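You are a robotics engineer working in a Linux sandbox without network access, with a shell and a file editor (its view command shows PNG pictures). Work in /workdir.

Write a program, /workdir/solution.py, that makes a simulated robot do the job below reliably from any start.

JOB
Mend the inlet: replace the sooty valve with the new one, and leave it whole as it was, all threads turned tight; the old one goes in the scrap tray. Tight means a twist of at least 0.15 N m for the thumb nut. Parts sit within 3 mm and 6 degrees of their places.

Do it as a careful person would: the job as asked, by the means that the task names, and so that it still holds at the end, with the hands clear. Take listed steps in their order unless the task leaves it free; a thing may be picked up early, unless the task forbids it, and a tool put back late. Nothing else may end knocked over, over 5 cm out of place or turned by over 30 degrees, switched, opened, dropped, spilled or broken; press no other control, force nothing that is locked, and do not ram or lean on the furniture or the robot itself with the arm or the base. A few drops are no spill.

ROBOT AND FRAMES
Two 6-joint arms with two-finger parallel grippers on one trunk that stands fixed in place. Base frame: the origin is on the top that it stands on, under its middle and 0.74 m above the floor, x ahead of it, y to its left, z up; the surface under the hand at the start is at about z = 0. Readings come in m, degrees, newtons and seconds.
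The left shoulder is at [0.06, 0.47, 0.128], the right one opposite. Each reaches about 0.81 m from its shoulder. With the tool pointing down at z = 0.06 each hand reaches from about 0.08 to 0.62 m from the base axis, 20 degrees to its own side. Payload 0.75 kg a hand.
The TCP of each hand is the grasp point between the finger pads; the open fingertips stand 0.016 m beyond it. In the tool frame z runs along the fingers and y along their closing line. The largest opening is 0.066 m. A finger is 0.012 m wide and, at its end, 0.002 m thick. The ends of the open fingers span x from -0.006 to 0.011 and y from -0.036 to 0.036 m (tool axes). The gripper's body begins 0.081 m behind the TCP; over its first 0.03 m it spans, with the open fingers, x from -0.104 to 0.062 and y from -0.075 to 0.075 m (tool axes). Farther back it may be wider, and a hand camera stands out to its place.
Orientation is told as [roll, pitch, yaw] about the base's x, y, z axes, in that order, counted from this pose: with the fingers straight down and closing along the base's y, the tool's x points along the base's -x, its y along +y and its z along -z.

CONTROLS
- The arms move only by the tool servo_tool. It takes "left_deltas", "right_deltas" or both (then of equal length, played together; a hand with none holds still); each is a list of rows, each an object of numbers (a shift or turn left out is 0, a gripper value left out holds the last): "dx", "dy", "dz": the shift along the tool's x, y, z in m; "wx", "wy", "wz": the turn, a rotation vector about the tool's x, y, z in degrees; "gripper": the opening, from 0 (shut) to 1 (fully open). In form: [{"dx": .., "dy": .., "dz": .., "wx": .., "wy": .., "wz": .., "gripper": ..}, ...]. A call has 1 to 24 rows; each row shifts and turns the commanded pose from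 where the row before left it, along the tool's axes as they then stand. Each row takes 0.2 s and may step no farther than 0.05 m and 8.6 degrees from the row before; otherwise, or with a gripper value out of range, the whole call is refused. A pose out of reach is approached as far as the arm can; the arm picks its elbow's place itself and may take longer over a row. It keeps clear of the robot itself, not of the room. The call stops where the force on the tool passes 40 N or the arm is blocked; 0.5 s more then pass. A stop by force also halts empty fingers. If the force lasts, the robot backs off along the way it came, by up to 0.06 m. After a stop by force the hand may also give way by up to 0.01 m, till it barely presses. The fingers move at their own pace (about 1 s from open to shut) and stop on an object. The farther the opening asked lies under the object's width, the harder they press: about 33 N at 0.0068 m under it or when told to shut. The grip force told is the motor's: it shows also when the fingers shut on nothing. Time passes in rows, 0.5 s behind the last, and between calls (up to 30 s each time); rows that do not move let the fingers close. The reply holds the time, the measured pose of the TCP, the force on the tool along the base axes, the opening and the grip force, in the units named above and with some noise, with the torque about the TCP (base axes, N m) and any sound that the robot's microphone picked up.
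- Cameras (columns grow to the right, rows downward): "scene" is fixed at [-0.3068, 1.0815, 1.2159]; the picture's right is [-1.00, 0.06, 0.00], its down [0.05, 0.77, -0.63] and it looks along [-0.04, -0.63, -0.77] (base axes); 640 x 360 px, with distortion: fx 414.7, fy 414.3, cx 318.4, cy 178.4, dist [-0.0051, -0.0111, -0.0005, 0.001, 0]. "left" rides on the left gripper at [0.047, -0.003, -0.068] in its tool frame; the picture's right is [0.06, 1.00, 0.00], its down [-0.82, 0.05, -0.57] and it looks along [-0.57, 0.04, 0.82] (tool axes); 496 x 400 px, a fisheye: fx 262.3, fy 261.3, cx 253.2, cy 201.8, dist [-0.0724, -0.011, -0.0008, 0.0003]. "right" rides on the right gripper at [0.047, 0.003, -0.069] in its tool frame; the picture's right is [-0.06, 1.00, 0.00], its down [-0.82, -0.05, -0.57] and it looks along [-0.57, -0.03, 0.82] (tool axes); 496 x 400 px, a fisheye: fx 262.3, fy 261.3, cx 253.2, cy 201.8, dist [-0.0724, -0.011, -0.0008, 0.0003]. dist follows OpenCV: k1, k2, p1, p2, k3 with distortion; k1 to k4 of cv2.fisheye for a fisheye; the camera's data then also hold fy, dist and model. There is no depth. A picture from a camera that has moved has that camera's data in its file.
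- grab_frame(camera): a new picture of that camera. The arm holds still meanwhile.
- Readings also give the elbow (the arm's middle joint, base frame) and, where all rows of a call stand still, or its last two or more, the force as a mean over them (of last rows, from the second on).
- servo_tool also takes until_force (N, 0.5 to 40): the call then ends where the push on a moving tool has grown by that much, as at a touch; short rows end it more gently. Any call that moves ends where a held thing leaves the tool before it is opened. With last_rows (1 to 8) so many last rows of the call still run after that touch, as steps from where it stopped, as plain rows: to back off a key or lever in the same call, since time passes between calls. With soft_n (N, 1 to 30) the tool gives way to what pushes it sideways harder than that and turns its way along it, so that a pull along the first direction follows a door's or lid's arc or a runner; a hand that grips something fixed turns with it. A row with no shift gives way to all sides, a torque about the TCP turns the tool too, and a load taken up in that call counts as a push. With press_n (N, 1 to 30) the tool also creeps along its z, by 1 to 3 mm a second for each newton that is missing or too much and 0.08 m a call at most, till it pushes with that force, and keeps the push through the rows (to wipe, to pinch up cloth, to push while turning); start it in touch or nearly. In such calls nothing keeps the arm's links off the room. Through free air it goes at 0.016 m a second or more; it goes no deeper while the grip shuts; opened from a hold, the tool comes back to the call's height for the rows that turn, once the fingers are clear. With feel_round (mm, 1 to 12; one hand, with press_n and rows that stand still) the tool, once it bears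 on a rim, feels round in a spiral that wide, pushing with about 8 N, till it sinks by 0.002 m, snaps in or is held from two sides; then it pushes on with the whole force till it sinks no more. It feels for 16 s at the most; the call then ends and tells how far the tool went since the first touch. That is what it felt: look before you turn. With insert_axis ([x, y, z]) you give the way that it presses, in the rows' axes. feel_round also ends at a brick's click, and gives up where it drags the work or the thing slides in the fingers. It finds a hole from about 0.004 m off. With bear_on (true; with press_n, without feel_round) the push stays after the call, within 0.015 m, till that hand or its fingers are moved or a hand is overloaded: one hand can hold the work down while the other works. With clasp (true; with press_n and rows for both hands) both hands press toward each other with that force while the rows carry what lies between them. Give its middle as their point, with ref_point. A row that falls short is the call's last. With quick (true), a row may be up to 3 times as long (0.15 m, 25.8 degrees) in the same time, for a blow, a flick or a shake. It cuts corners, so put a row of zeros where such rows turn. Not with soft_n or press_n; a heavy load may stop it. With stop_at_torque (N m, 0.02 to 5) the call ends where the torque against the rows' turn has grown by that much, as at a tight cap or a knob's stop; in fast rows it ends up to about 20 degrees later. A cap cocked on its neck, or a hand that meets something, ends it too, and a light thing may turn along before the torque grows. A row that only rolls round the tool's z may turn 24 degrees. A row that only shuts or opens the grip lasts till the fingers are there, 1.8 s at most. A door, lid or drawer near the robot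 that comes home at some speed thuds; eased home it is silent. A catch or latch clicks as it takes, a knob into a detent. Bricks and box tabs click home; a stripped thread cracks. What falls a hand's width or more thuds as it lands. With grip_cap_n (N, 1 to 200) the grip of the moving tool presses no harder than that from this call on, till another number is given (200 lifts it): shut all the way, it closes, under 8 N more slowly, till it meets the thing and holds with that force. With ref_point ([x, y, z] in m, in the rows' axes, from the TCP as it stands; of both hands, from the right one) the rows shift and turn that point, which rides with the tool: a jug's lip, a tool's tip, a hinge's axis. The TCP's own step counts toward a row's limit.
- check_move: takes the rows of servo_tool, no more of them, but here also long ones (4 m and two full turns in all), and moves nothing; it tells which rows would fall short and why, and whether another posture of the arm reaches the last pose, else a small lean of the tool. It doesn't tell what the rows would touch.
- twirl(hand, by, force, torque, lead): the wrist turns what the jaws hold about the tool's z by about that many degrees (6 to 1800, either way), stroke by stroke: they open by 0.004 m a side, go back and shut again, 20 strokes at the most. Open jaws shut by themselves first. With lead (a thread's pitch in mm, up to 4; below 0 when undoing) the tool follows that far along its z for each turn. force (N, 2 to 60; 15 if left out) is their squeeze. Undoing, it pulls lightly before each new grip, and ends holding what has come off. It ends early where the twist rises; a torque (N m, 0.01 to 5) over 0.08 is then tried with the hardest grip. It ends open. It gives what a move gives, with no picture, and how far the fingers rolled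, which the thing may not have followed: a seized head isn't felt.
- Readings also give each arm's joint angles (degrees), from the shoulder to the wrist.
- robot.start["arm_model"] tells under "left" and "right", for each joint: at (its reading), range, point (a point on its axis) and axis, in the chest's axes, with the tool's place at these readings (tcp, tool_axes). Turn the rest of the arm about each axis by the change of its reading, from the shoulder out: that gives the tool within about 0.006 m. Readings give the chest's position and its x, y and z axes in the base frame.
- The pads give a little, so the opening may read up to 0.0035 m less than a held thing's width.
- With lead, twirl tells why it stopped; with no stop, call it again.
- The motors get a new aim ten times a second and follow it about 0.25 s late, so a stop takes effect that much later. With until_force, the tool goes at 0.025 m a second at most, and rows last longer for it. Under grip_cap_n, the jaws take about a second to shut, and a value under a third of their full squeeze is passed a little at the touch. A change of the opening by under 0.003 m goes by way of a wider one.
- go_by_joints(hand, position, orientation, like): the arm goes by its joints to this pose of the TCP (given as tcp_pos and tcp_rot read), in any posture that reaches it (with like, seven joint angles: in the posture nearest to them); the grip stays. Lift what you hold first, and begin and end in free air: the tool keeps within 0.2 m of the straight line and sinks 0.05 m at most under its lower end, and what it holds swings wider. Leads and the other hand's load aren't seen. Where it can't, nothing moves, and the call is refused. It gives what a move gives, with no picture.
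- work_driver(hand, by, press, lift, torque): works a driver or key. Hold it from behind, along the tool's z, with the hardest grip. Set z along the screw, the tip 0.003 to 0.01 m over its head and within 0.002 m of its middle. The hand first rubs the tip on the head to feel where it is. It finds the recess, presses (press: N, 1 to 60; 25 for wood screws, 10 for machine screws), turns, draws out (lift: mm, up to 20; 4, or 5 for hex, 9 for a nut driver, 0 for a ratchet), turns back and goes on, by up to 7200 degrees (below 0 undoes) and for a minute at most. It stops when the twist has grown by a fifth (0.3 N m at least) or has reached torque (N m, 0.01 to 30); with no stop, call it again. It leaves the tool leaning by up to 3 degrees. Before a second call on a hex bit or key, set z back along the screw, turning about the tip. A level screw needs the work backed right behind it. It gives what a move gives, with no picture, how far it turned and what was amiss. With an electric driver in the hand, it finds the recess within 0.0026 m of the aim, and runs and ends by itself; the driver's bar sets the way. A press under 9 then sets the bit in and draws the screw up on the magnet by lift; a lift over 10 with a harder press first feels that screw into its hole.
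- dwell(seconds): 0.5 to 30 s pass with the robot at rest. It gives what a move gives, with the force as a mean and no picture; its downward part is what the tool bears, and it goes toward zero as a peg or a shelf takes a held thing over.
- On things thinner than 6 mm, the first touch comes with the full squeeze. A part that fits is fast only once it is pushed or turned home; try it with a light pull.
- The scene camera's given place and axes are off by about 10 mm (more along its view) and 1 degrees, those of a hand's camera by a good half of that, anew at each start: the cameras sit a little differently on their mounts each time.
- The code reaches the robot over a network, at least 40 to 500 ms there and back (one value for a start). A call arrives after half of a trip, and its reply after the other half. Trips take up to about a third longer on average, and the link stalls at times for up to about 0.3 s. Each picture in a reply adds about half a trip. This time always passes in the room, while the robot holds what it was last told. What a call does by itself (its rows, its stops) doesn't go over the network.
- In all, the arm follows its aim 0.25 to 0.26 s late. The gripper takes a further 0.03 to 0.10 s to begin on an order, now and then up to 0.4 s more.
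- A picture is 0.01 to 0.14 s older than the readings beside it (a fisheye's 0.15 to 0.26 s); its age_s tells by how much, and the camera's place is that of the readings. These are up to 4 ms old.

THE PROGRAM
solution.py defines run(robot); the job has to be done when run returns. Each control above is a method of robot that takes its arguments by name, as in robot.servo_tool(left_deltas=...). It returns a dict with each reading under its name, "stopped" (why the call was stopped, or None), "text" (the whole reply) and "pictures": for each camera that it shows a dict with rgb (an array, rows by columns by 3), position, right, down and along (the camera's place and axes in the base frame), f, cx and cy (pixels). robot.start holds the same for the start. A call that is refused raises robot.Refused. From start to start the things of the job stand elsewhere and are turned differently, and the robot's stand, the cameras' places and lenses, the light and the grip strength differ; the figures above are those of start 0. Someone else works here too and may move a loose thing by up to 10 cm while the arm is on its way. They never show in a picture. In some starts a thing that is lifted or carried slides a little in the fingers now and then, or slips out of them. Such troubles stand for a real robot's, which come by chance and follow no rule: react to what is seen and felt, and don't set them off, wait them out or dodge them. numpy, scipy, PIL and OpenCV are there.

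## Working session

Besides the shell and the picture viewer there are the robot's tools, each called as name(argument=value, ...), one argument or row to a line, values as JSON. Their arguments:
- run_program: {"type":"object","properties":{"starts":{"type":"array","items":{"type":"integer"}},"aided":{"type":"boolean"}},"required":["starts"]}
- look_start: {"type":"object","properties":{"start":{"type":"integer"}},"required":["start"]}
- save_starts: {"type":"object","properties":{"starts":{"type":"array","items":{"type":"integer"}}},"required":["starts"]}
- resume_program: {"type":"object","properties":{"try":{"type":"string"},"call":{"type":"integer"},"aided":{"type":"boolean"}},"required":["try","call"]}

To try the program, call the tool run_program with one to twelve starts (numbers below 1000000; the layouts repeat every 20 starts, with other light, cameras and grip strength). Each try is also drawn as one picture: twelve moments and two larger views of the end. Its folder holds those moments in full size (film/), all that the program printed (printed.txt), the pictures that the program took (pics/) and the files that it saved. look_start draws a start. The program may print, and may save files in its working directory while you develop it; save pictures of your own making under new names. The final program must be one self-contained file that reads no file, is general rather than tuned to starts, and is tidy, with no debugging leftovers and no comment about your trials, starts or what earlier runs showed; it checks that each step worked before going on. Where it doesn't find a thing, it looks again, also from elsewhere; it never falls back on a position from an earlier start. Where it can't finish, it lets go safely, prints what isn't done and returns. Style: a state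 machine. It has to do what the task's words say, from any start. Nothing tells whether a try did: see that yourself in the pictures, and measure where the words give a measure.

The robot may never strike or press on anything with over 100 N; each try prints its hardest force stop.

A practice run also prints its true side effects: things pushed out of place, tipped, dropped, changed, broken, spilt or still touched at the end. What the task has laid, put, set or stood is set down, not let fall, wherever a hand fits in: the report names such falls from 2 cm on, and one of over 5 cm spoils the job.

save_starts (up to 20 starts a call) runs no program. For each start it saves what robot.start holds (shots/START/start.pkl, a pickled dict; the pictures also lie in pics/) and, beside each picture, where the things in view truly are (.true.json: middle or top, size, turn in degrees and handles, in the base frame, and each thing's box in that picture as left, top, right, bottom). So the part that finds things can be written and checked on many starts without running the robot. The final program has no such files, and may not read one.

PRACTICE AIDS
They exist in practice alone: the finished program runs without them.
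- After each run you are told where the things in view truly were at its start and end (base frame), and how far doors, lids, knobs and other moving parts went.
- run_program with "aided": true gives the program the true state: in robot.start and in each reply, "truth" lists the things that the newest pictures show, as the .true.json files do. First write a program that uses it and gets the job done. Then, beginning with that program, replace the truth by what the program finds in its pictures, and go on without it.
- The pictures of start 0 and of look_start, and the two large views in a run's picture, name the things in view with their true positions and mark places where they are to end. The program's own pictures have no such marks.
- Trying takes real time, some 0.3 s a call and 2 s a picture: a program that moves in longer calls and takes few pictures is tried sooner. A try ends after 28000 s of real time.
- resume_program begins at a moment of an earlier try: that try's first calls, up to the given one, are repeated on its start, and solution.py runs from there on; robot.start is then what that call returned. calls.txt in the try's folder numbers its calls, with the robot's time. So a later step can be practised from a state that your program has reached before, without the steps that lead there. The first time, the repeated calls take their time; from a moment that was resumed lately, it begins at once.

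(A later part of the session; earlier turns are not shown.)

```bash
cd /workdir; cat src/50_arm.py
```

```text
# ------------------------------------------------------------------ the arms

UPPER_ARM, FOREARM, HAND_LENGTH, ELBOW_SET = 0.30594, 0.3, 0.2, np.radians(11.31)
JOINT_LOW, JOINT_HIGH = np.radians([[-170, -100, 24, -170, 8, -170], [170, 67, 170, 170, 123, 170]])
FRICTION_BAND = np.radians([0.12, 0.62, 0.25, 0.15, 0.2, 0.15])
FULL_OPENING = 0.066


def about(axis, a):
    c, s = np.cos(a), np.sin(a)
    return np.array([[c, -s, 0], [s, c, 0], [0, 0, 1]] if axis is Z else [[c, 0, s], [0, 1, 0], [-s, 0, c]])


class Linkage:
    """Waist, shoulder, elbow and a three-axis wrist, in the base frame."""

    def __init__(self, shoulder):
        self.shoulder = shoulder

    def elbow(self, q):
        return self.shoulder + UPPER_ARM * about(Z, q[0]) @ about(Y, q[1] + ELBOW_SET)[:, 2]

    def links(self, q):
        """The tool's pose, the elbow, the wrist and the joints' axes."""
        waist = about(Z, q[0])
        forearm = waist @ about(Y, q[1] + q[2])
        rolled = forearm @ about(Z, q[3])
        R = rolled @ about(Y, q[4]) @ about(Z, q[5])
        elbow = self.elbow(q)
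        wrist = elbow + FOREARM * forearm[:, 2]
        axes = np.array([Z, waist[:, 1], waist[:, 1], forearm[:, 2], rolled[:, 1], R[:, 2]])
        return pose(R, wrist + HAND_LENGTH * R[:, 2]), elbow, wrist, axes

    def tool(self, q):
        return self.links(q)[0]

    def weights(self, q):
        """Roughly the moments of the arm's weight at its joints, in N m."""
        T, elbow, wrist, axes = self.links(q)
        places, loads = np.array([elbow, wrist, apply(T, -0.11 * Z)]), np.array([9.0, 6.0, 8.0])
        pivots = [self.shoulder, self.shoulder, elbow, wrist, wrist, wrist]
        borne = loads * (np.arange(3) >= np.array([0, 0, 1, 2, 2, 2])[:, None])
        return (axes * np.cross(borne @ places - borne.sum(1)[:, None] * pivots, -Z)).sum(1)

    def joints(self, T):
        """The joint angles for a tool pose; out of reach, the arm points at it."""
        x, y, z = T[:3, 3] - HAND_LENGTH * T[:3, 2] - self.shoulder
        span = x * x + y * y + z * z
        bend = np.arccos(np.clip((span - UPPER_ARM ** 2 - FOREARM ** 2) / (2 * UPPER_ARM * FOREARM), -1, 1))
        upper = np.arctan2(np.hypot(x, y), z) - np.arctan2(FOREARM * np.sin(bend), UPPER_ARM + FOREARM * np.cos(bend))
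        M = (about(Z, np.arctan2(y, x)) @ about(Y, upper + bend)).T @ T[:3, :3]
        return np.array([np.arctan2(y, x), upper - ELBOW_SET, bend + ELBOW_SET, np.arctan2(M[1, 2], M[0, 2]),
                         np.arccos(np.clip(M[2, 2], -1, 1)), np.arctan2(M[2, 1], -M[2, 0])])


class Belief:
    """A Kalman filter over all that the pictures tell of the arms and the housing."""

    def __init__(self):
        self.x, self.cov = np.zeros(0), np.zeros((0, 0))

    def add(self, deviations):
        """New states, which start at zero; gives their slice."""
        self.x, self.cov = np.r_[self.x, np.zeros(len(deviations))], block_diag(self.cov, np.diag(deviations) ** 2)
        return slice(len(self.x) - len(deviations), len(self.x))

    def loosen(self, states, deviations):
        self.cov[states, states] += np.diag(deviations) ** 2

    def slope(self, function):
        back = inverse(function(self.x))
        return np.array([six(back @ function(self.x + 1e-5 * e)) for e in np.eye(len(self.x))]).T / 1e-5

    def doubt(self, function):
        """The covariance of the pose that function(state) predicts."""
        H = self.slope(function)
        return H @ self.cov @ H.T

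    def learn(self, function, fit, floor):
        """Takes in a fit of the pose that function(state) predicts."""
        before = self.x
        for _ in range(3):
            H = self.slope(function)
            info, pull = fit.evidence(function(self.x), floor)
            cov = np.linalg.solve(np.eye(len(H.T)) + self.cov @ H.T @ info @ H, self.cov)
            self.x = before + cov @ H.T @ (pull + info @ H @ (self.x - before))
        self.cov = (cov + cov.T) / 2


class Housing:
    """The housing stands loose on the board, so that it may slide and turn."""

    def __init__(self, belief):
        self.belief, self.slide = belief, belief.add(np.zeros(3))

    def at(self, x):
        return nudge(np.insert(x[self.slide], 2, np.zeros(3)))

    @property
    def pose(self):
        return self.at(self.belief.x)

    def unsettle(self, metres):
        self.belief.loosen(self.slide, [metres, metres, 9 * metres])


class Calibration:
    """Where hand and camera truly are on the bench for given joint readings.

    Its states: the bench's pose, the joints' offsets, their give under the arm's weight, the camera's seat.
    """

    def __init__(self, belief, linkage, side):
        self.belief, self.linkage, self.bench = belief, linkage, np.eye(4)
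        axes = np.array([[0.0595 * side, 0.998, 0], [-0.817, 0.049 * side, -0.5745], [-0.5742, 0.034 * side, 0.818]])
        self.mount = pose(Rotation.from_matrix(axes.T).as_matrix(), (0.047, -0.003 * side, -0.069))
        self.stand = belief.add(np.r_[0.02, 0.02, 0.003, np.radians([0.2, 0.2, 4])])
        self.offsets = belief.add(np.radians([0.7, 0.7, 0.7, 1, 1, 1]))
        self.give = belief.add(np.radians([0, 0.15, 0.3, 1.5, 1.5, 0]))
        self.askew = belief.add(np.r_[0.003, 0.003, 0.006, np.radians([0.4, 0.4, 0.4])])

    def bent(self, q, x):
        return x[self.offsets] + x[self.give] * self.linkage.weights(q)

    def base(self, x):
        """The robot's base frame on the bench."""
        return inverse(self.bench @ nudge(x[self.stand]))

    def tool(self, q, x):
        return self.base(x) @ self.linkage.tool(q + self.bent(q, x))

    def seat(self, x):
        """The camera's pose in the tool frame."""
        return self.mount @ nudge(x[self.askew])

    def camera(self, q, x):
        return self.tool(q, x) @ self.seat(x)

    def joints(self, T, x):
        """The readings at which the tool truly has the pose T."""
        q = true = self.linkage.joints(inverse(self.base(x)) @ T)
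        for _ in range(2):
            q = true - self.bent(q, x)
        return q

    def loosen(self, travel):
        """What the model leaves out grows with the way that the joints have gone."""
        self.belief.loosen(self.offsets, np.sqrt(np.minimum(abs(travel), 1.0)) * np.radians(0.3))


class Arm:
    """One arm, moved to true poses on the bench.

    Friction holds each joint within a band round its aim, so the aim leads the joint by half that band.
    """

    def __init__(self, robot, name, belief):
        self.robot, self.name, self.side, self.belief = robot, name, 1 if name == "left" else -1, belief
        self.linkage = Linkage(np.add(robot.start["arm_model"][name]["point"][1], robot.start["chest position"]))
        self.calibration = Calibration(belief, self.linkage, self.side)
        self.gains, self.load = 1.0, None
        self.q = self.readings(robot.start)
        self.hear(robot.start)
        self.aim = self.q.copy()

    def readings(self, reply):
        R = Rotation.from_euler("xyz", reply[self.name + "_tcp_rot"], degrees=True).as_matrix() @ DOWN
        return self.linkage.joints(pose(R, reply[self.name + "_tcp_pos"]))

    def hear(self, reply):
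        before, self.q = self.q, self.readings(reply)
        self.calibration.loosen(self.q - before)
        self.width, self.squeeze = reply[self.name + "_grip_width"], reply[self.name + "_grasp_force"]
        self.stopped, self.twist = reply["stopped"], reply[self.name + "_moment"][2]
        return reply

    @property
    def pose(self):
        return self.tool(self.q)

    @property
    def camera(self):
        return self.calibration.camera(self.q, self.belief.x)

    @property
    def base(self):
        return self.calibration.base(self.belief.x)

    def tool(self, q):
        return self.calibration.tool(q, self.belief.x)

    def joints(self, T):
        return self.calibration.joints(T, self.belief.x)

    def rough_joints(self, T):
        """The same for planning, without the arm's give."""
        return self.linkage.joints(inverse(self.base) @ T) - self.belief.x[self.calibration.offsets]

    def allows(self, q, margin=0.0):
        """Whether a posture keeps the joints within their ranges, by a margin in degrees, and the elbow off the wall."""
        return ((np.minimum(q - JOINT_LOW, JOINT_HIGH - q) > np.radians(margin)).all()
                and apply(self.base, self.linkage.elbow(q))[1] > WALL + 0.078 + 0.004 * margin)

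    def servo(self, rows, **options):
        for i in range(0, len(rows), 24):
            self.hear(self.robot.servo_tool(**{self.name + "_deltas": rows[i:i + 24]}, **options))
            if self.stopped:
                self.aim = self.q
                return False
        return True

    def rows_to(self, aim):
        rows, before = [], self.linkage.tool(self.aim)
        for T in between(before, self.linkage.tool(aim), 0.048, 8.3):
            x, before = six(inverse(before) @ T), T
            rows.append(dict(zip(("dx", "dy", "dz", "wx", "wy", "wz"), np.r_[x[:3], np.degrees(x[3:])].tolist())))
        self.aim = aim
        return rows

    def follow(self, path, touching=False, opening=None):
        """Takes the joints along a path of readings; False if the arm was stopped."""
        start, at, rows, lead = self.q, self.q, [], np.zeros(6)
        for q in path:
            going = abs(q - at) > np.radians(0.04)
            lead, at = np.where(going, np.sign(q - at), lead), np.where(going, q, at)
            rows += self.rows_to(at + lead * FRICTION_BAND)
        rows += [{}] + self.rows_to(at)
        if opening is not None:
            rows[0]["gripper"] = min(opening / FULL_OPENING, 1.0)
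        if not self.servo(rows):
            return False
        if not touching:
            trust = 0.8 if abs(at - start).max() > np.radians(8) else 0.45
            self.aim = self.aim + trust * abs(lead) * (self.q - self.aim)
        return True

    def line(self, goal, step=0.02, start=None):
        """Readings along the straight way to goal, slower toward its end."""
        start = self.pose if start is None else start
        way = between(start, goal, step, 250 * step)
        way[-1:] = between(([start] + way)[-2], goal, step / 2.5, 100 * step)
        return [self.joints(T) for T in way]

    def swing(self, first, last):
        """Readings along the way that the joints go evenly, slower toward both ends."""
        n = int(max(distance(self.linkage.tool(first), self.linkage.tool(last))[0] / 0.025, np.degrees(abs(last - first).max()) / 5)) + 2
        return [first + (last - first) * (1 - np.cos(np.pi * k / n)) / 2 for k in range(1, n + 1)]

    def settle(self, goal, within=0.0008, point=np.zeros(3), tries=4):
        """Creeps up on goal until a point of the tool lies over its place."""
        for _ in range(tries):
            miss = apply(self.pose, point) - apply(goal, point)
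            if np.linalg.norm(miss * (1, 1, 0.5)) < within and distance(self.pose, goal)[1] < 0.7:
                return
            self.follow(self.line(goal, 0.01))

    def roll(self, to, step=22, **options):
        """Turns the last joint alone to an angle in degrees."""
        by = to - np.degrees(self.aim[5])
        n = int(np.ceil(abs(by) / step))
        self.aim = np.r_[self.aim[:5], np.radians(to)]
        return self.servo([{"wz": by / n} for _ in range(n)] + [{}, {}], **options)

    def grip(self, opening, force=200):
        return self.servo([{"gripper": min(opening / FULL_OPENING, 1.0)}, {}, {}], grip_cap_n=force)

    def picture(self):
        return View(self.robot.grab_frame(camera=self.name)["pictures"][self.name], self.gains)

    def measure_mount(self, view):
        """Finds the camera's seat, and its white balance, from the fingers that it sees."""
        def fingers(x):
            return inverse(self.calibration.seat(x))
        prior, doubt = fingers(self.belief.x), self.belief.doubt(fingers) * 4
        fit = max((Fit(view, finger_lines(self.width), prior, doubt, 30, shift(0, 0, z) @ prior)
                   for z in (0, -0.006, 0.006, -0.012, 0.012)), key=lambda fit: fit.score)
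        if fit.good < 50:
            return False
        self.belief.learn(fingers, fit, spread(0.0002, 0.1))
        mask = sum(silhouette(view, FINGER.lumps[:1], fit.T @ F) for F in finger_poses(self.width))
        black = view.rgb[(cv2.erode(mask, np.ones((9, 9))) > 0) & view.covered() & (view.rgb.sum(-1) < 220)].mean(0)
        self.gains = self.gains * black.mean() / black
        return True
```

```bash
cd /workdir; cat src/60_bench.py
```

```text
# ------------------------------------------------------------------ seeing and moving on the bench

class Trouble(Exception):
    """A step did not work."""


def least(option):
    return option[0]


class Bench:
    """What is known of the bench and the parts, and how the arms look at it and move over it."""

    def __init__(self, robot):
        self.belief, self.chance = Belief(), np.random.default_rng(0)
        self.housing = Housing(self.belief)
        self.arms = [Arm(robot, name, self.belief) for name in ("left", "right")]
        valve_lies = [turned(-Z, Y, roll) for roll in (0, 25, 51, 80, 110, 145, 180)] + [(0, 0.59, -0.81)]
        manifold_lies = [-Z, -X, (0.38, 0, 0.92), (0.75, 0, 0.66)] + [
            (x, side * y, z) for side in (1, -1) for x, y, z in ((-0.68, 0.73, 0), (0.12, 0.5, 0.86))]
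        self.old = Part("sooty valve", SOOTY_VALVE, "soot", VALVE_GRASPS, 2, valve_lies)
        self.new = Part("new valve", NEW_VALVE, "red", VALVE_GRASPS, 2, valve_lies)
        self.manifold = Part("manifold", MANIFOLD, "grey", MANIFOLD_GRASPS, 1, manifold_lies)
        self.nuts = [Part("thumb nut", NUT, "brass", NUT_GRASPS, 12, [-Z, Z, (0.98, 0, -0.2)]) for _ in NUT_SEATS]
        self.tray = Part("scrap tray", SCRAP_TRAY, "yellow", [], 2, [-Z], spread((0.004, 0.004, 0.0007), (0.3, 0.3, 5)))
        self.parts = [self.old, self.manifold, *self.nuts, self.tray, self.new]
        for part, seat in zip(self.parts, [VALVE_SEAT, MANIFOLD_SEAT, *NUT_SEATS]):
            part.put(self.housing, seat)
        self.tray.offset, self.new.offset = shift(-0.05, -0.175, 0), shift(-0.03, 0.17, 0)

    def seated(self, part):
        return part.carrier is self.housing and not part.lost

    def placed(self, but=()):
        return [(part.shape, part.place) for part in self.parts if part not in but and not part.lost]

    def in_tray(self, p):
        return not self.tray.lost and bool((abs(apply(inverse(self.tray.place), p)[:2]) < TRAY).all())

    def open_ground(self, p):
        """Whether p lies over the free part of the table."""
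        low = np.array([[p[0], p[1], 0.005]])
        return (TABLE_EDGE < p[0] < 0.2 and abs(p[1]) < 0.6 and STAND.clearance(apply(inverse(self.arms[0].base), low)) > 0
                and SURROUNDINGS.lumps[0].clearance(low)[0] > 0)

    def ground(self, p):
        """The height of what a loose thing lies on at p."""
        if self.in_tray(p):
            return self.tray.place[2, 3] + TRAY_FLOOR
        if (abs(apply(inverse(self.housing.pose), p)[:2]) < PLATE).all():
            return PLATE_TOP
        return BOARD_TOP if (abs(p[:2]) < BOARD).all() else 0.0

    # ---- seeing

    def blockers(self, arm, but):
        """What may hide something from the arm's camera."""
        other = self.arms[arm is self.arms[0]]
        return hand_shapes(arm.pose, arm.width)[1:] + hand_shapes(other.pose, other.width) + self.placed(but)

    def look(self, arm, view=None, but=None):
        """Takes a picture and corrects the belief by what it shows of the housing and the parts seated on it."""
        view, back = view or arm.picture(), inverse(self.housing.pose)

        def housing(x):
            return inverse(arm.calibration.camera(arm.q, x)) @ self.housing.at(x)

        seated = [part for part in self.parts if self.seated(part) and part is not but]
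        lines = visible([(HOUSING, np.eye(4))] + [(part.shape, part.offset) for part in seated],
                        [(shape, back @ T) for shape, T in self.blockers(arm, seated)])
        floor = around(0.1 * Z, spread(0.00025, 0.12))
        prior, doubt = housing(self.belief.x), self.belief.doubt(housing) + 9 * floor
        best = None
        for slid in (0, 0.004, 0.012):
            wider = doubt + np.diag([slid, slid, 0, 0, 0, 9 * slid]) ** 2
            metres = np.sqrt(np.diag(around(-0.1 * Z, wider))[:3].max())
            fit = Fit(view, lines, prior, wider, np.clip(800 * metres / np.linalg.norm(apply(prior, 0.12 * Z)), 6, 30))
            if not best or (fit.share > 0.55 and fit.score > best[0].score + 8):
                best = fit, slid
            if fit.sought < 60 or (fit.share > 0.55 and fit.surprise < 16):
                break
        fit, slid = best
        view.anchored = fit.good > 9 + 0.42 * fit.sought
        if view.anchored:
            self.housing.unsettle(slid)
            self.belief.learn(housing, fit, floor)
        return view

    def find_housing(self, arm, first):
        """Finds the housing in a picture from above, wherever it stands."""
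        view = arm.picture()
        if first or not self.look(arm, view).anchored:
            x, y = self.housing.pose[:2, 3]
            score, T = find_plate(view, arm.camera, (x - 0.13, x + 0.13), (y - 0.13, y + 0.13), range(-32, 33, 4))
            if score > 0.4 and first:
                arm.calibration.bench = arm.calibration.bench @ T
            elif score > 0.4:
                self.belief.x[self.housing.slide] = six(T)[[0, 1, 5]]
                self.housing.unsettle(0.005)
            if not self.look(arm, view).anchored:
                raise Trouble("the housing is not seen")

    def fit_part(self, arm, view, part, T, doubt, reach, start=np.eye(4)):
        """Fits a part, expected at T, to a picture; start is the first guess of how far it is off."""
        others = [(shape, inverse(T @ start) @ place) for shape, place in [(HOUSING, self.housing.pose)] + self.blockers(arm, [part])]
        prior = inverse(arm.camera) @ T
        fit = Fit(view, visible([(part.shape, np.eye(4))], others), prior, doubt, reach, prior @ start)
        fit.place, fit.sound = arm.camera @ fit.T, fit.good >= 20 and fit.share > 0.55
        return fit

    def sightings(self, arm, view, part):
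        """For each patch in a picture that could be the part, the poses that would explain it."""
        hidden = ~view.covered()
        for shape, T in [(HOUSING, self.housing.pose), (STAND, arm.base)] + self.blockers(arm, [part]):
            lumps = [lump for lump in shape.lumps if lump.colour != "blue" and (lump.colour != "yellow" or part in self.nuts)]
            hidden |= silhouette(view, lumps, inverse(arm.camera) @ T) > 0
        found = [[T for overlap, T in guesses(view, arm.camera, part, blob, (~hidden).astype(np.uint8), self.ground)[:6]
                  if overlap > 0.5 and self.open_ground(T[:3, 3])] for blob in blobs(view, part.colour, hidden)]
        return [poses for poses in found if poses]

    def locate(self, arm, view, part):
        """Finds a part that lies on the bench, where it was or anywhere else in the picture.

        The view keeps, as hints, the spots where something like the part was seen.
        """
        fits = [] if part.lost else [self.fit_part(arm, view, part, part.place, part.doubt, 14)]
        if not fits or not fits[0].sound or fits[0].share < 0.75:
            sightings = self.sightings(arm, view, part)
            fits += [self.fit_part(arm, view, part, T, part.doubt * 4, 10) for poses in sightings for T in poses]
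            view.hints = [apply(poses[0], part.skin.mean(0)) for poses in sightings]
        merits = [fit.sound * fit.score * fit.share * (1 if k or part.lost else 1.3) for k, fit in enumerate(fits)]
        if max(merits, default=0) <= 0:
            return False
        fit = fits[np.argmax(merits)]
        self.learn_height(arm, part, fit)
        part.put(Table, part.nearest_twin(arm.camera @ fit.T, part.place))
        return True

    def learn_height(self, arm, part, fit):
        """Corrects the belief of the hand's height by a part that rests on the ground."""
        afloat = min(p[2] - self.ground(p) for p in apply(fit.place, part.shape.corners))
        if abs(afloat) < 0.006 and part is not self.tray:
            rested, level = raised(fit.place, -afloat), adjoint(pose(fit.place[:3, :3].T))
            self.belief.learn(lambda x: inverse(arm.calibration.camera(arm.q, x)) @ rested, fit,
                              level @ spread((0.05, 0.05, 0.0008), 30) @ level.T)

    def seats(self, part):
        """The seats on the housing that are open to a part."""
        if part in self.nuts:
            taken = [nut.offset for nut in self.nuts if nut is not part and self.seated(nut)]
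            return [seat for seat in NUT_SEATS if self.seated(self.manifold) and all(distance(seat, T)[0] > STUD_Y for T in taken)]
        filled = any(self.seated(valve) for valve in (self.old, self.new) if valve is not part)
        return [MANIFOLD_SEAT] * filled if part is self.manifold else [VALVE_SEAT] * (not filled and part is not self.tray)

    def find_on_housing(self, arm, view, part):
        """Finds a part on its seat, or hanging on the studs above it."""
        def best(tries):
            fits = [(self.fit_part(arm, view, part, self.housing.pose @ raised(seat, height) @ tilt, part.doubt / 4, 10), seat)
                    for height, tilt in tries for seat in self.seats(part)]
            return max((found for found in fits if found[0].sound), key=lambda found: found[0].score, default=(None, None))

        fit, seat = best([(THREAD * (part in self.nuts), np.eye(4))])
        if not fit or fit.share < 0.75:
            fit, seat = best(itertools.product((0, 0.008, 0.016, 0.024), [turn(axis, a) for axis, a in ((X, 0), (X, 14), (X, -14), (Y, 18), (Y, -18))]))
        if not fit:
            return False
        away = inverse(self.housing.pose @ seat) @ fit.place
        if np.linalg.norm(away[:2, 3]) < 0.0025 and angle(away[:3, 2], Z) < 4 and away[2, 3] < (0.009 if part in self.nuts else 0.0025):
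            part.put(self.housing, self.housing.pose @ raised(seat, away[2, 3] * (part in self.nuts)))
        else:
            part.put(Table, fit.place)
        return True

    def measure_play(self, arm, part):
        """Measures where a seated flange lies within the play that the studs leave it."""
        fit = self.fit_part(arm, self.look(arm, but=part), part, part.place, spread((0.0012, 0.0012, 0.0005), (0.2, 0.2, 1)), 8)
        if fit.sound:
            part.offset = part.offset @ nudge(six(inverse(part.place) @ fit.place) * (1, 1, 0, 0, 0, 1))

    def measure_hold(self, arm, view):
        """Measures how the held part sits in the fingers, between which it may have slid or swung."""
        part = arm.load
        pinch = inverse(part.offset) @ shift(apply(part.offset, part.grasp.contact))

        def attempt(metres, degrees, start=np.eye(4)):
            doubt = adjoint(pinch) @ spread(metres, degrees) @ adjoint(pinch).T
            return self.fit_part(arm, view, part, part.place, doubt, 12, pinch @ start @ inverse(pinch))

        best = attempt((0.002, 0.0006, 0.003), (1.5, 6, 1.5))
        if not best.sound or best.share < 0.68 or best.surprise > 12:
            slides = [(0, 0, 0.003), (0, 0, 0.01), (0, 0, -0.005), (0.007, 0, 0.003), (-0.007, 0, 0.003)]
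            for swung, slide in itertools.product((0, -18, 18, -40, 40), slides):
                fit = attempt((0.005, 0.0008, 0.008), (2, 15, 2), shift(slide) @ turn(Y, swung))
                if fit.sound and fit.score > best.score + 4 * best.sound:
                    best = fit
                if best.sound and best.share > 0.8:
                    break
        if best.sound:
            part.put(arm, best.place)
        return best.sound

    # ---- moving

    def obstacles(self, arm, but=(), hands=True):
        """Shapes with the motions that take the bench's points into their frames."""
        other = self.arms[arm is self.arms[0]]
        things = [(shape, np.eye(4)) for shape in (GROUND, POSTS, SURROUNDINGS)] + [(HOUSING, self.housing.pose), (STAND, arm.base)]
        behind = min(LEAFLET.clearance(apply(part.place, part.skin), 0) for part in self.parts if not part.lost)
        things += [(LEAFLET, shift(-1.2 * behind, 0, 0))] + self.placed([arm.load, *but]) + (hand_shapes(other.pose, other.width) if hands else [])
        return [(shape, inverse(T)) for shape, T in things]

    def room(self, obstacles, tool, opening, load=None):
        """The least distance from the obstacles that the hand, and what it holds, has at a pose."""
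        points = [HAND_SKIN] + [apply(F, FINGER_SKIN) for F in finger_poses(opening)]
        points = apply(tool, np.vstack(points + ([apply(load.offset, load.skin)] if load else [])))
        return min(shape.clearance(apply(back, points), 0.02) for shape, back in obstacles)

    def reachable(self, arm, T):
        """T, drawn toward the shoulder if it is out of reach."""
        inward = unit((apply(arm.base, arm.linkage.shoulder) - T[:3, 3]) * (1, 1, 0))
        for back in np.arange(0, 0.15, 0.004):
            q = arm.joints(shift(back * inward) @ T)
            if q[2] > JOINT_LOW[2] + np.radians(3) and q[4] < JOINT_HIGH[4] - np.radians(0.5):
                return shift(back * inward) @ T
        return T

    def route(self, arm, goal, opening):
        """The readings along a clear way to goal, or None; a short and low one if there is any."""
        obstacles, width = self.obstacles(arm), max(arm.width, opening or 0)
        ends = [(T[:2, 3], self.room(obstacles, T, width, arm.load)) for T in (arm.pose, goal)]

        def clear(q):
            T = arm.tool(q)
            need = min([0.012] + [room - 0.001 + 0.2 * np.linalg.norm(T[:2, 3] - end) for end, room in ends])
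            return arm.allows(q, -2) and T[2, 2] < 0.3 and T[2, 3] < 0.4 and self.room(obstacles, T, width, arm.load) > need

        return self.hop(arm, goal, clear) or self.detour(arm, goal, clear)

    def hop(self, arm, goal, clear):
        """The shortest way that goes up, across with a bend at most, and down."""
        ends, ways, shafts = [arm.pose, goal], [], {}
        for height in [0] * int(np.linalg.norm((goal - arm.pose)[:2, 3]) < 0.08) + [0.09, 0.13, 0.17, 0.2, 0.23, 0.27]:
            a, b = (self.reachable(arm, raised(T, height - T[2, 3])) if T[2, 3] < height - 0.003 else T for T in ends)
            middle = arm.tool((arm.joints(a) + arm.joints(b)) / 2)
            bends = [[shift(*aside, 0) @ T] for T in (a, middle, b) for r in (0.05, 0.11) for aside in ring(r, n=8) if height]
            for stops in ([a, *bend, b] for bend in [[]] + bends):
                length = np.linalg.norm(np.diff([T[:3, 3] for T in (ends[0], *stops, goal)], axis=0), axis=1).sum()
                ways.append((length + 0.2 * height + 0.08 * len(stops), height, stops))
        for _, height, stops in sorted(ways, key=least):
            if height not in shafts:
                up = arm.line(stops[0]) if stops[0] is not ends[0] else []
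                down = arm.line(goal, start=stops[-1]) if stops[-1] is not goal else []
                shafts[height] = up, down, all(map(clear, up + down))
            up, down, free = shafts[height]
            if free and all(clear(arm.joints(T)) for T in stops[1:-1]):
                across = [q for a, b in zip(stops, stops[1:]) for q in arm.swing(arm.joints(a), arm.joints(b))]
                if all(map(clear, across[1::3] + across[2::3] + across[::3])):
                    return up + across + down
        return None

    def detour(self, arm, goal, clear):
        """A winding way, found by growing trees of postures from both ends till they meet."""
        ends = [arm.q, arm.joints(goal)]
        trees = [[[q]] for q in ends]
        for k in range(400 * bool(clear(ends[1]))):
            aim = ends[k % 2] + self.chance.normal(size=6) * self.chance.uniform(0.1, 0.7)
            for tree in trees[::(-1) ** k]:
                near = min(tree, key=lambda way: abs(way[-1] - aim).sum())
                run = arm.swing(near[-1], aim)
                free = list(itertools.takewhile(clear, run))
                aim = aim if len(free) == len(run) else ([near[-1]] + free)[len(free) * 2 // 3]
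                tree.append(near + [aim])
            if trees[0][-1][-1] is trees[1][-1][-1]:
                stops, path = trees[0][-1] + trees[1][-1][::-1], []
                while len(stops) > 1:
                    far = next((i for i in range(len(stops) - 1, 1, -1) if all(map(clear, arm.swing(stops[0], stops[i])))), 1)
                    path, stops = path + arm.swing(stops[0], stops[far]), stops[far:]
                return path
        return None

    def move(self, arm, path, **options):
        if not arm.follow(path, **options):
            raise Trouble(f"the {arm.name} arm was stopped: {arm.stopped}")

    def travel(self, arm, goal, opening=None):
        path = self.route(arm, goal, opening)
        if not path:
            raise Trouble(f"the {arm.name} arm finds no clear way")
        self.move(arm, path, opening=opening)

    def home(self, arm):
        return arm.base @ downward((0.3, 0.46 * arm.side, 0.29))

    def take_turn(self, arm):
        """Sends the other arm out of the way."""
        for other in self.arms:
            if other is not arm and distance(other.pose, self.home(other))[0] > 0.05:
                self.travel(other, self.home(other))
```

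```bash
cd /workdir; cat src/65_plans.py src/70_hands.py
```

```text
# ------------------------------------------------------------------ choosing hands, grasps and places

class Planner(Bench):
    """Weighs the ways of taking a part from where it is to where it is wanted.

    Holds that have led to trouble count as dearer from then on.
    """

    def __init__(self, robot):
        super().__init__(robot)
        self.setbacks, self.attempt = Counter(), []

    def ease(self, arm, T, lift=0.0):
        """The cost of working at the tool pose T, and up to lift above it; infinite if the arm cannot."""
        q = arm.rough_joints(T)
        if not (arm.allows(q, 1.5) and (not lift or arm.allows(arm.rough_joints(raised(T, lift))))):
            return np.inf
        q = np.degrees(q)
        return (max(0, 60 - q[2]) / 12 + max(0, abs(q[5]) - 110) / 30 + abs(q[5]) / 400
                + max(0, 35 - q[4]) / 10 + max(0, abs(q[3]) - 70) / 40 + max(0, abs(q[0]) - 100) / 10)

    def crowding(self, obstacles, T, opening, graze=0.0):
        """The cost of the lack of room round a hand that comes to T along its fingers."""
        room = min(self.room(obstacles, T @ shift(0, 0, -back), opening) for back in (0, 0.02))
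        return max(0, 0.006 - room) * 400 if room + graze > 0.001 else np.inf

    def options(self, part, holds, places, lift, picking=False):
        """For each hold (arm, grasp) that can work at one of the places (cost, pose): the least cost and that pose."""
        found, obstacles = {}, {arm: self.obstacles(arm, [part], hands=False) for arm in self.arms}
        for arm, grasp in holds:
            best = (np.inf, None)
            poses = [(cost + more, T @ skew) for cost, T in places for more, skew in grasp.skews[:None if picking else 1]]
            for cost, T in sorted(poses, key=least):
                if cost < best[0] - 0.1 and (T @ grasp.T)[2, 2] < -0.35:
                    cost += self.ease(arm, T @ grasp.T, lift)
                    if cost < best[0] - 0.1:
                        best = min(best, (cost + self.crowding(obstacles[arm], T @ grasp.T, grasp.opening, grasp.graze), T), key=least)
            if best[0] < np.inf:
                found[arm, grasp] = best[0] + grasp.cost / 2 + self.setbacks[arm, grasp] + self.setbacks[arm, part], best[1]
        return found

    def sources(self, part):
        """The holds in which a part can be taken up as it lies."""
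        holds = [(arm, grasp) for arm in self.arms for grasp in part.grasps if grasp.firm or not self.seated(part)]
        return self.options(part, holds, [(0, part.place)], 0.03 if self.seated(part) and part not in self.nuts else 0.012, True)

    def plan(self, part, places, lift, seating=False):
        """The best way to take a part to one of the places, or None: the holds (arm, grasp, pose of the part) and that place.

        A part that lies so that no grasp serves both ends is passed from one hand to the other in the air.
        """
        sources, places = self.sources(part), [(cost, T @ twin) for cost, T in places for twin in part.twins]
        targets = self.options(part, [hold for hold in sources if hold[1].firm or not seating], places, lift)
        if targets:
            key = min(targets, key=lambda key: sources[key][0] + targets[key][0])
            return [(*key, sources[key][1])], targets[key][1]
        takers = [arm for arm in self.arms if any(giver is not arm for giver, _ in sources)]
        targets = self.options(part, [(arm, grasp) for arm in takers for grasp in part.grasps if grasp.firm], places, lift)
        pairs = sorted(((sources[a][0] + targets[b][0], a, b) for a in sources for b in targets if a[0] is not b[0]), key=least)
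        ways = []
        for cost, (giver, first), (taker, second) in pairs:
            giving = [(shape, inverse(T)) for shape, T in hand_shapes(first.T, first.opening)]
            cost += self.crowding(giving, second.T, second.opening)
            if cost < np.inf:
                more, T = self.meeting(part, giver, first, taker, second)
                ways.append((cost + more, [(giver, first, sources[giver, first][1]), (taker, second, T)], targets[taker, second][1]))
                if len(ways) >= 6 and min(way[0] for way in ways) < np.inf or len(ways) >= 20:
                    break
        return min((way for way in ways if way[0] < np.inf), key=least, default=[None])[1:] or None

    def stepping_stone(self, part, *errand):
        """A free place to which one hand can take a part; if it can be, one from which the errand can be planned."""
        was, sources, found = part.place, self.sources(part), []
        places = [(cost / 2 + 2 * bool(k) + 3 * self.chance.random(), T) for cost, spot in self.parking(part)
                  for k, T in self.attitudes(part, spot) if distance(T, was)[0] > 0.04]
        for _, T in sorted(places, key=least) if sources else ():
            if self.options(part, sources, [(0, T)], 0.02):
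                part.put(Table, T)
                way = self.plan(part, *errand)
                part.put(Table, was)
                found.insert(0 if way else len(found), T)
                if way or len(found) == 10:
                    break
        return found[0] if found else None

    def attitudes(self, part, spot):
        """The poses in which a part may be laid down on a spot, numbered by the side that it lies on."""
        return [(k, part.resting(turn(Z, yaw) @ R, spot[:2, 3], self.ground(spot[:3, 3])))
                for k, R in enumerate(part.lying) for yaw in range(0, 360, 45)]

    def improvise(self, part):
        """Adds to a part's grasps the roomiest of many narrow ones with the very fingertips, for the tight spot that it lies in."""
        obstacles, found = self.obstacles(self.arms[0], [part], hands=False), []
        for like in self.chance.choice(part.grasps, 6000):
            spin = turn(Z, self.chance.uniform(-15, 15) * (part in self.nuts))
            R = spin @ like.T @ turn(Y, self.chance.uniform(-40, 40))
            grasp = Grasp(apply(spin, like.contact), R[:3, 2], R[:3, 1], (0.0045, 0, 0.013), like.width, like.width + 0.006, 3, graze=0.0035)
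            T = part.place @ grasp.T
            if T[2, 2] < -0.35 and min(self.ease(arm, T, 0.012) for arm in self.arms) < 6:
                room = min(self.room(obstacles, T @ shift(0, 0, -back), grasp.opening) for back in (0, 0.02))
                if room > -0.0015 and self.room([(part.shape, inverse(part.place))], T, grasp.opening) > 0.001:
                    found.append((-room, grasp))
        part.grasps = part.grasps + [grasp for _, grasp in sorted(found, key=least)[:20]]

    def meeting(self, part, giver, first, taker, second):
        """The best pose in the air for passing a part from one grasp to another, and its cost."""
        level = aligning(first.T[:3, 2] - second.T[:3, 2], taker.side * Y) @ shift(-second.contact)
        turns = [turn(Z, yaw) @ turn(X, pitch) @ turn(Y, roll) @ level
                 for yaw in (-30, 0, 30) for pitch in (-20, 0, 20) for roll in range(0, 360, 30)]
        turns = [R for R in turns if max((R @ grasp.T)[2, 2] for grasp in (first, second)) < 0.2]
        poses = []
        for R, p in itertools.product(turns, itertools.product((-0.1, -0.02), (-0.12, 0, 0.12, 0.2), (0.13, 0.18, 0.24))):
            T = shift(p) @ R
            cost = 15 * p[2] + (self.ground(np.array(p)) > BOARD_TOP) + self.ease(giver, T @ first.T)
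            if cost < np.inf:
                poses.append((cost + self.ease(taker, T @ second.T) + self.ease(taker, T @ second.T @ shift(0, 0, -0.04)) / 4, T))
        obstacles = self.obstacles(giver, [part], hands=False)
        for cost, T in sorted(poses, key=least):
            if cost < np.inf and all(self.room(obstacles, T @ grasp.T @ shift(0, 0, -back), grasp.opening) > 0.015
                                     for grasp in (first, second) for back in (0, 0.04)):
                return cost, T
        return np.inf, None

    def parking(self, part):
        """Free places for a part, with their costs: near by, and away from the mast, the table's edge and the new valve."""
        places = []
        for x, y in [*itertools.product((-0.165, -0.21), np.arange(-0.28, 0.29, 0.04)),
                     *itertools.product((-0.08, 0, 0.07), (-0.33, 0.33)), (0.07, -0.16), (0.07, -0.2)]:
            T = part.resting(np.eye(4), (x, y), self.ground(np.array([x, y, 0])))
            others = [(other, other.shape.clearance(apply(inverse(other.place) @ T, part.skin), 0.15))
                      for other in self.parts if other is not part and not other.lost and other.carrier is Table]
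            from_base = apply(inverse(self.arms[0].base), (x, y, 0))
            from_mast = np.linalg.norm(from_base[:2])
            if from_base[0] > 0.02 and from_mast > 0.16 and all(room > (0.012 if other is self.tray else 0.045) for other, room in others):
                near = sum(max(0, 0.15 - room) for other, room in others if other is self.new)
                over_tray = np.mean([self.in_tray(p) for p in np.linspace(part.place[:3, 3], T[:3, 3], 10)])
                places.append((4 * np.hypot(x, y) + 15 * near + 2 * over_tray + 15 * max(0, 0.24 - from_mast)
                               + 10 * max(0, 0.1 - from_base[0]) + 0.5 * (x > 0.05), T))
        return places

    def vantages(self, spot, height):
        """Arms and tool poses from which a spot is in plain sight, the handiest first."""
        found = []
        for arm, yaw, aside in itertools.product(self.arms, range(0, 360, 30), (0.5, 0.1)):
            T = downward(spot + height * Z, yaw) @ shift(aside * height, 0, 0)
            cost, eye = self.ease(arm, T) + (0.5 - aside) + distance(T, arm.pose)[0], apply(T, arm.calibration.mount[:3, 3])
            if cost < np.inf:
                obstacles = self.obstacles(arm, hands=False)
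                hidden = any(shape.hides(apply(back, eye), apply(back, [spot + 0.02 * Z]), 0.003)[0] for shape, back in obstacles[1:])
                if self.room(obstacles, T, FULL_OPENING) > 0.012:
                    found.append((cost + 4 * hidden, arm, T))
        return [option[1:] for option in sorted(found, key=least)]
# ------------------------------------------------------------------ handling the parts

class Awkward(Exception):
    """A part lies so that no hand can take it where it is wanted."""


class Hands(Planner):
    """Picking parts up, passing them on, setting them down and putting them over the studs."""

    def approach(self, part, places, lift, seating=False):
        """Plans the way of a part, looks at it closely and brings the open fingers round it."""
        for _ in range(4):
            way = self.plan(part, places, lift, seating)
            if not way:
                raise Awkward(part, places, lift, seating)
            (arm, grasp, T), *_ = way[0]
            self.attempt = [key for hand, hold, _ in way[0] for key in ((hand, hold), (hand, part))]
            entry = inverse(part.place) @ T @ grasp.T
            self.take_turn(arm)
            self.travel(arm, self.reachable(arm, part.place @ entry @ shift(0, 0, -0.04)), grasp.opening)
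            view = self.look(arm)
            if not (view.anchored if self.seated(part) else self.locate(arm, view, part)):
                if not self.seated(part):
                    part.lose()
                raise Trouble(f"the {part.name} is not where it was")
            goal = part.place @ entry
            if (np.less(distance(goal, T @ grasp.T), (0.012, 15)).all() and self.ease(arm, goal) < np.inf
                    and self.crowding(self.obstacles(arm, [part]), goal, grasp.opening, grasp.graze) < np.inf):
                self.move(arm, arm.line(self.reachable(arm, goal @ shift(0, 0, -0.022))))
                self.move(arm, arm.line(goal, 0.008))
                arm.settle(goal, 0.001)
                return way
        raise Trouble(f"the {part.name} keeps out of reach")

    def close(self, arm, part, grasp):
        arm.grip(0, 15)
        note('close', arm.width, grasp.width)
        if not -0.004 < arm.width - grasp.width < (0.015 if grasp.skews[1:] else 0.003):
            arm.grip(grasp.opening)
            raise Trouble(f"the fingers did not close on the {part.name} as they should")
        arm.grip(0, 35)
        self.hold(arm, part, grasp)

    def hold(self, arm, part, grasp):
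        """Notes that the fingers have centred and squared a part between them."""
        held = inverse(arm.pose) @ part.place
        square = aligning(held[:3, :3] @ grasp.T[:3, 1], Y) @ pose(held[:3, :3])
        part.put(arm, arm.pose @ shift(apply(held, grasp.contact) * (1, 0, 1)) @ square @ shift(-grasp.contact))
        part.grasp, arm.load = grasp, part

    def check_hold(self, arm):
        """Looks at the held part, to see that it is still there and how it sits."""
        part, view = arm.load, self.look(arm)
        view.shows_load = self.measure_hold(arm, view)
        note('hold', arm.width, mm(six(part.offset @ part.grasp.T)))
        if abs(arm.width - part.grasp.width + 0.0005) > 0.0045:
            raise Trouble(f"the {part.name} has slipped")
        return view

    def lift(self, arm, height):
        self.move(arm, arm.line(self.reachable(arm, raised(arm.pose, min(height, 0.03))), 0.006))
        if height > 0.03:
            self.move(arm, arm.line(self.reachable(arm, raised(arm.pose, height - 0.03))))
        self.check_hold(arm)

    def fetch(self, part, places, lift, seating=False):
        """Takes a part up in a grasp that serves one of the places; gives the arm and that place."""
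        holds, place = self.approach(part, places, lift, seating)
        arm, grasp, _ = holds[0]
        clear = 0.04 if self.seated(part) else 0.025
        self.close(arm, part, grasp)
        self.lift(arm, clear)
        for taker, grasp, T in holds[1:]:
            self.pass_on(arm, taker, grasp, T)
            arm = taker
        return arm, place

    def pass_on(self, giver, taker, grasp, T):
        """Hands the held part over at the pose T."""
        part = giver.load
        self.travel(giver, self.tool_for(part, T))
        self.travel(taker, part.place @ grasp.T @ shift(0, 0, -0.045), grasp.opening)
        for back in (0.025, 0):
            fit = self.fit_part(taker, self.look(taker), part, part.place, around(grasp.contact, spread(0.005, 6)), 24)
            if not fit.sound:
                raise Trouble(f"the {part.name} is not seen in the other hand")
            part.put(giver, fit.place)
            self.move(taker, taker.line(part.place @ grasp.T @ shift(0, 0, -back), 0.008))
        taker.settle(part.place @ grasp.T, 0.001)
        opening = part.grasp.width + 0.012
        self.close(taker, part, grasp)
        self.withdraw(giver, opening)
        self.take_turn(taker)
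        self.check_hold(taker)

    def tool_for(self, part, T):
        return T @ inverse(part.offset)

    def hover(self, arm, place, height):
        """Brings the held part over its place and measures it there."""
        self.travel(arm, self.reachable(arm, self.tool_for(arm.load, raised(place, height))))
        return self.check_hold(arm)

    def touch_down(self, arm, goal, beyond):
        """Lowers the hand to goal and on, by beyond at the most, till something bears it."""
        self.move(arm, arm.line(raised(goal, 0.002), 0.006), touching=True)
        for depth in np.arange(0.001, beyond, 0.002):
            self.move(arm, arm.line(raised(goal, -depth), 0.003), touching=True)
            if (arm.pose - goal)[2, 3] + depth > 0.0025:
                return True
        return False

    def withdraw(self, arm, opening):
        arm.grip(opening)
        arm.load = None
        arm.aim = arm.q + np.clip(arm.aim - arm.q, -FRICTION_BAND, FRICTION_BAND)
        self.move(arm, arm.line(self.reachable(arm, arm.pose @ shift(0, 0, -0.04)), 0.008))

    def release(self, arm, carrier, place):
        part = arm.load
        part.put(carrier, place)
        self.withdraw(arm, min(arm.width + 0.011, part.grasp.opening))

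    def set_down(self, arm, place):
        part = arm.load
        self.hover(arm, place, 0.02)
        goal = self.tool_for(part, place)
        self.move(arm, arm.line(raised(goal, 0.008), 0.008))
        arm.settle(raised(goal, 0.008), 0.0015)
        self.touch_down(arm, goal, 0.02)
        note('set down', part.name, mm(gap(part.place, place)))
        self.release(arm, Table, part.place)
        if not self.locate(arm, self.look(arm), part):
            part.lose()
            raise Trouble(f"the {part.name} is not seen where it was set down")
        note('lies', part.name, mm(gap(part.place, place)))

    def put_over_studs(self, arm, seat):
        """Puts the held part over the studs, in line with its seat on the housing."""
        part, tips = arm.load, STUD_TOP - seat[2, 3]
        entry = max(tips, -part.shape.corners[:, 2].min())

        def goal(height, aside=(0, 0)):
            return shift(*aside, 0) @ self.tool_for(part, self.housing.pose @ raised(seat, height))

        if part is self.new:
            self.travel(arm, self.reachable(arm, raised(goal(tips), 0.03) @ shift(-0.05, 0, 0)))
            self.look(arm)
        self.hover(arm, self.housing.pose @ seat, tips + 0.012)
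        if part is not self.new:
            self.measure_play(arm, self.new if part is self.manifold else self.manifold)
        for aside in [(0, 0), *ring(0.0012, n=7)[[0, 3, 6, 2, 5, 1, 4]], *ring(0.0022, n=7)]:
            self.move(arm, arm.line(goal(entry + 0.004), 0.004))
            if not self.check_hold(arm).shows_load:
                raise Trouble(f"the {part.name} is not seen in the fingers")
            arm.settle(goal(entry + 0.0025, aside), 0.0005, part.offset[:3, 3], 6)
            note('over', mm(gap(part.place, self.housing.pose @ raised(seat, tips))))
            self.move(arm, arm.line(goal(tips - 0.0055, aside), 0.002), touching=True)
            self.housing.unsettle(0.0005)
            felt, seen = part.place[2, 3], self.check_hold(arm).shows_load
            note('seen', mm(gap(part.place, self.housing.pose @ raised(seat, tips))), 'felt %.1f' % (1000 * (felt - STUD_TOP)))
            if seen and max(felt, part.place[2, 3]) < STUD_TOP - 0.002:
                return
        raise Trouble(f"the {part.name} does not go over the studs")

    def seat_flange(self, part, seat):
        """Fetches a valve or the manifold and slides it down the studs to its seat."""
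        arm, place = self.fetch(part, [(0, self.housing.pose @ seat)], 0.035, seating=True)
        seat = part.nearest_twin(seat, inverse(self.housing.pose) @ place)
        self.put_over_studs(arm, seat)
        self.touch_down(arm, self.tool_for(part, self.housing.pose @ seat), 0.008)
        note('home', mm(gap(part.place, self.housing.pose @ seat)))
        self.housing.unsettle(0.0005)
        self.release(arm, Table, part.place)
        if not self.find_on_housing(arm, self.look(arm), part) or not self.seated(part):
            raise Trouble(f"the {part.name} is not down on its seat")

    def put_away(self, arm):
        """Sets down what a hand holds in whatever way it can."""
        part, obstacles = arm.load, self.obstacles(arm)
        places = [(cost + 0.5 * k + self.ease(arm, self.tool_for(part, T), 0.02), T) for cost, spot in self.parking(part)
                  for k, T in self.attitudes(part, spot) if self.tool_for(part, T)[2, 2] < -0.5]
        for cost, T in sorted(places, key=least):
            if cost < np.inf and self.crowding(obstacles, self.tool_for(part, T), arm.width + 0.011) < np.inf:
                return self.set_down(arm, T)
        raise Trouble(f"there is no place for the {part.name}")
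```

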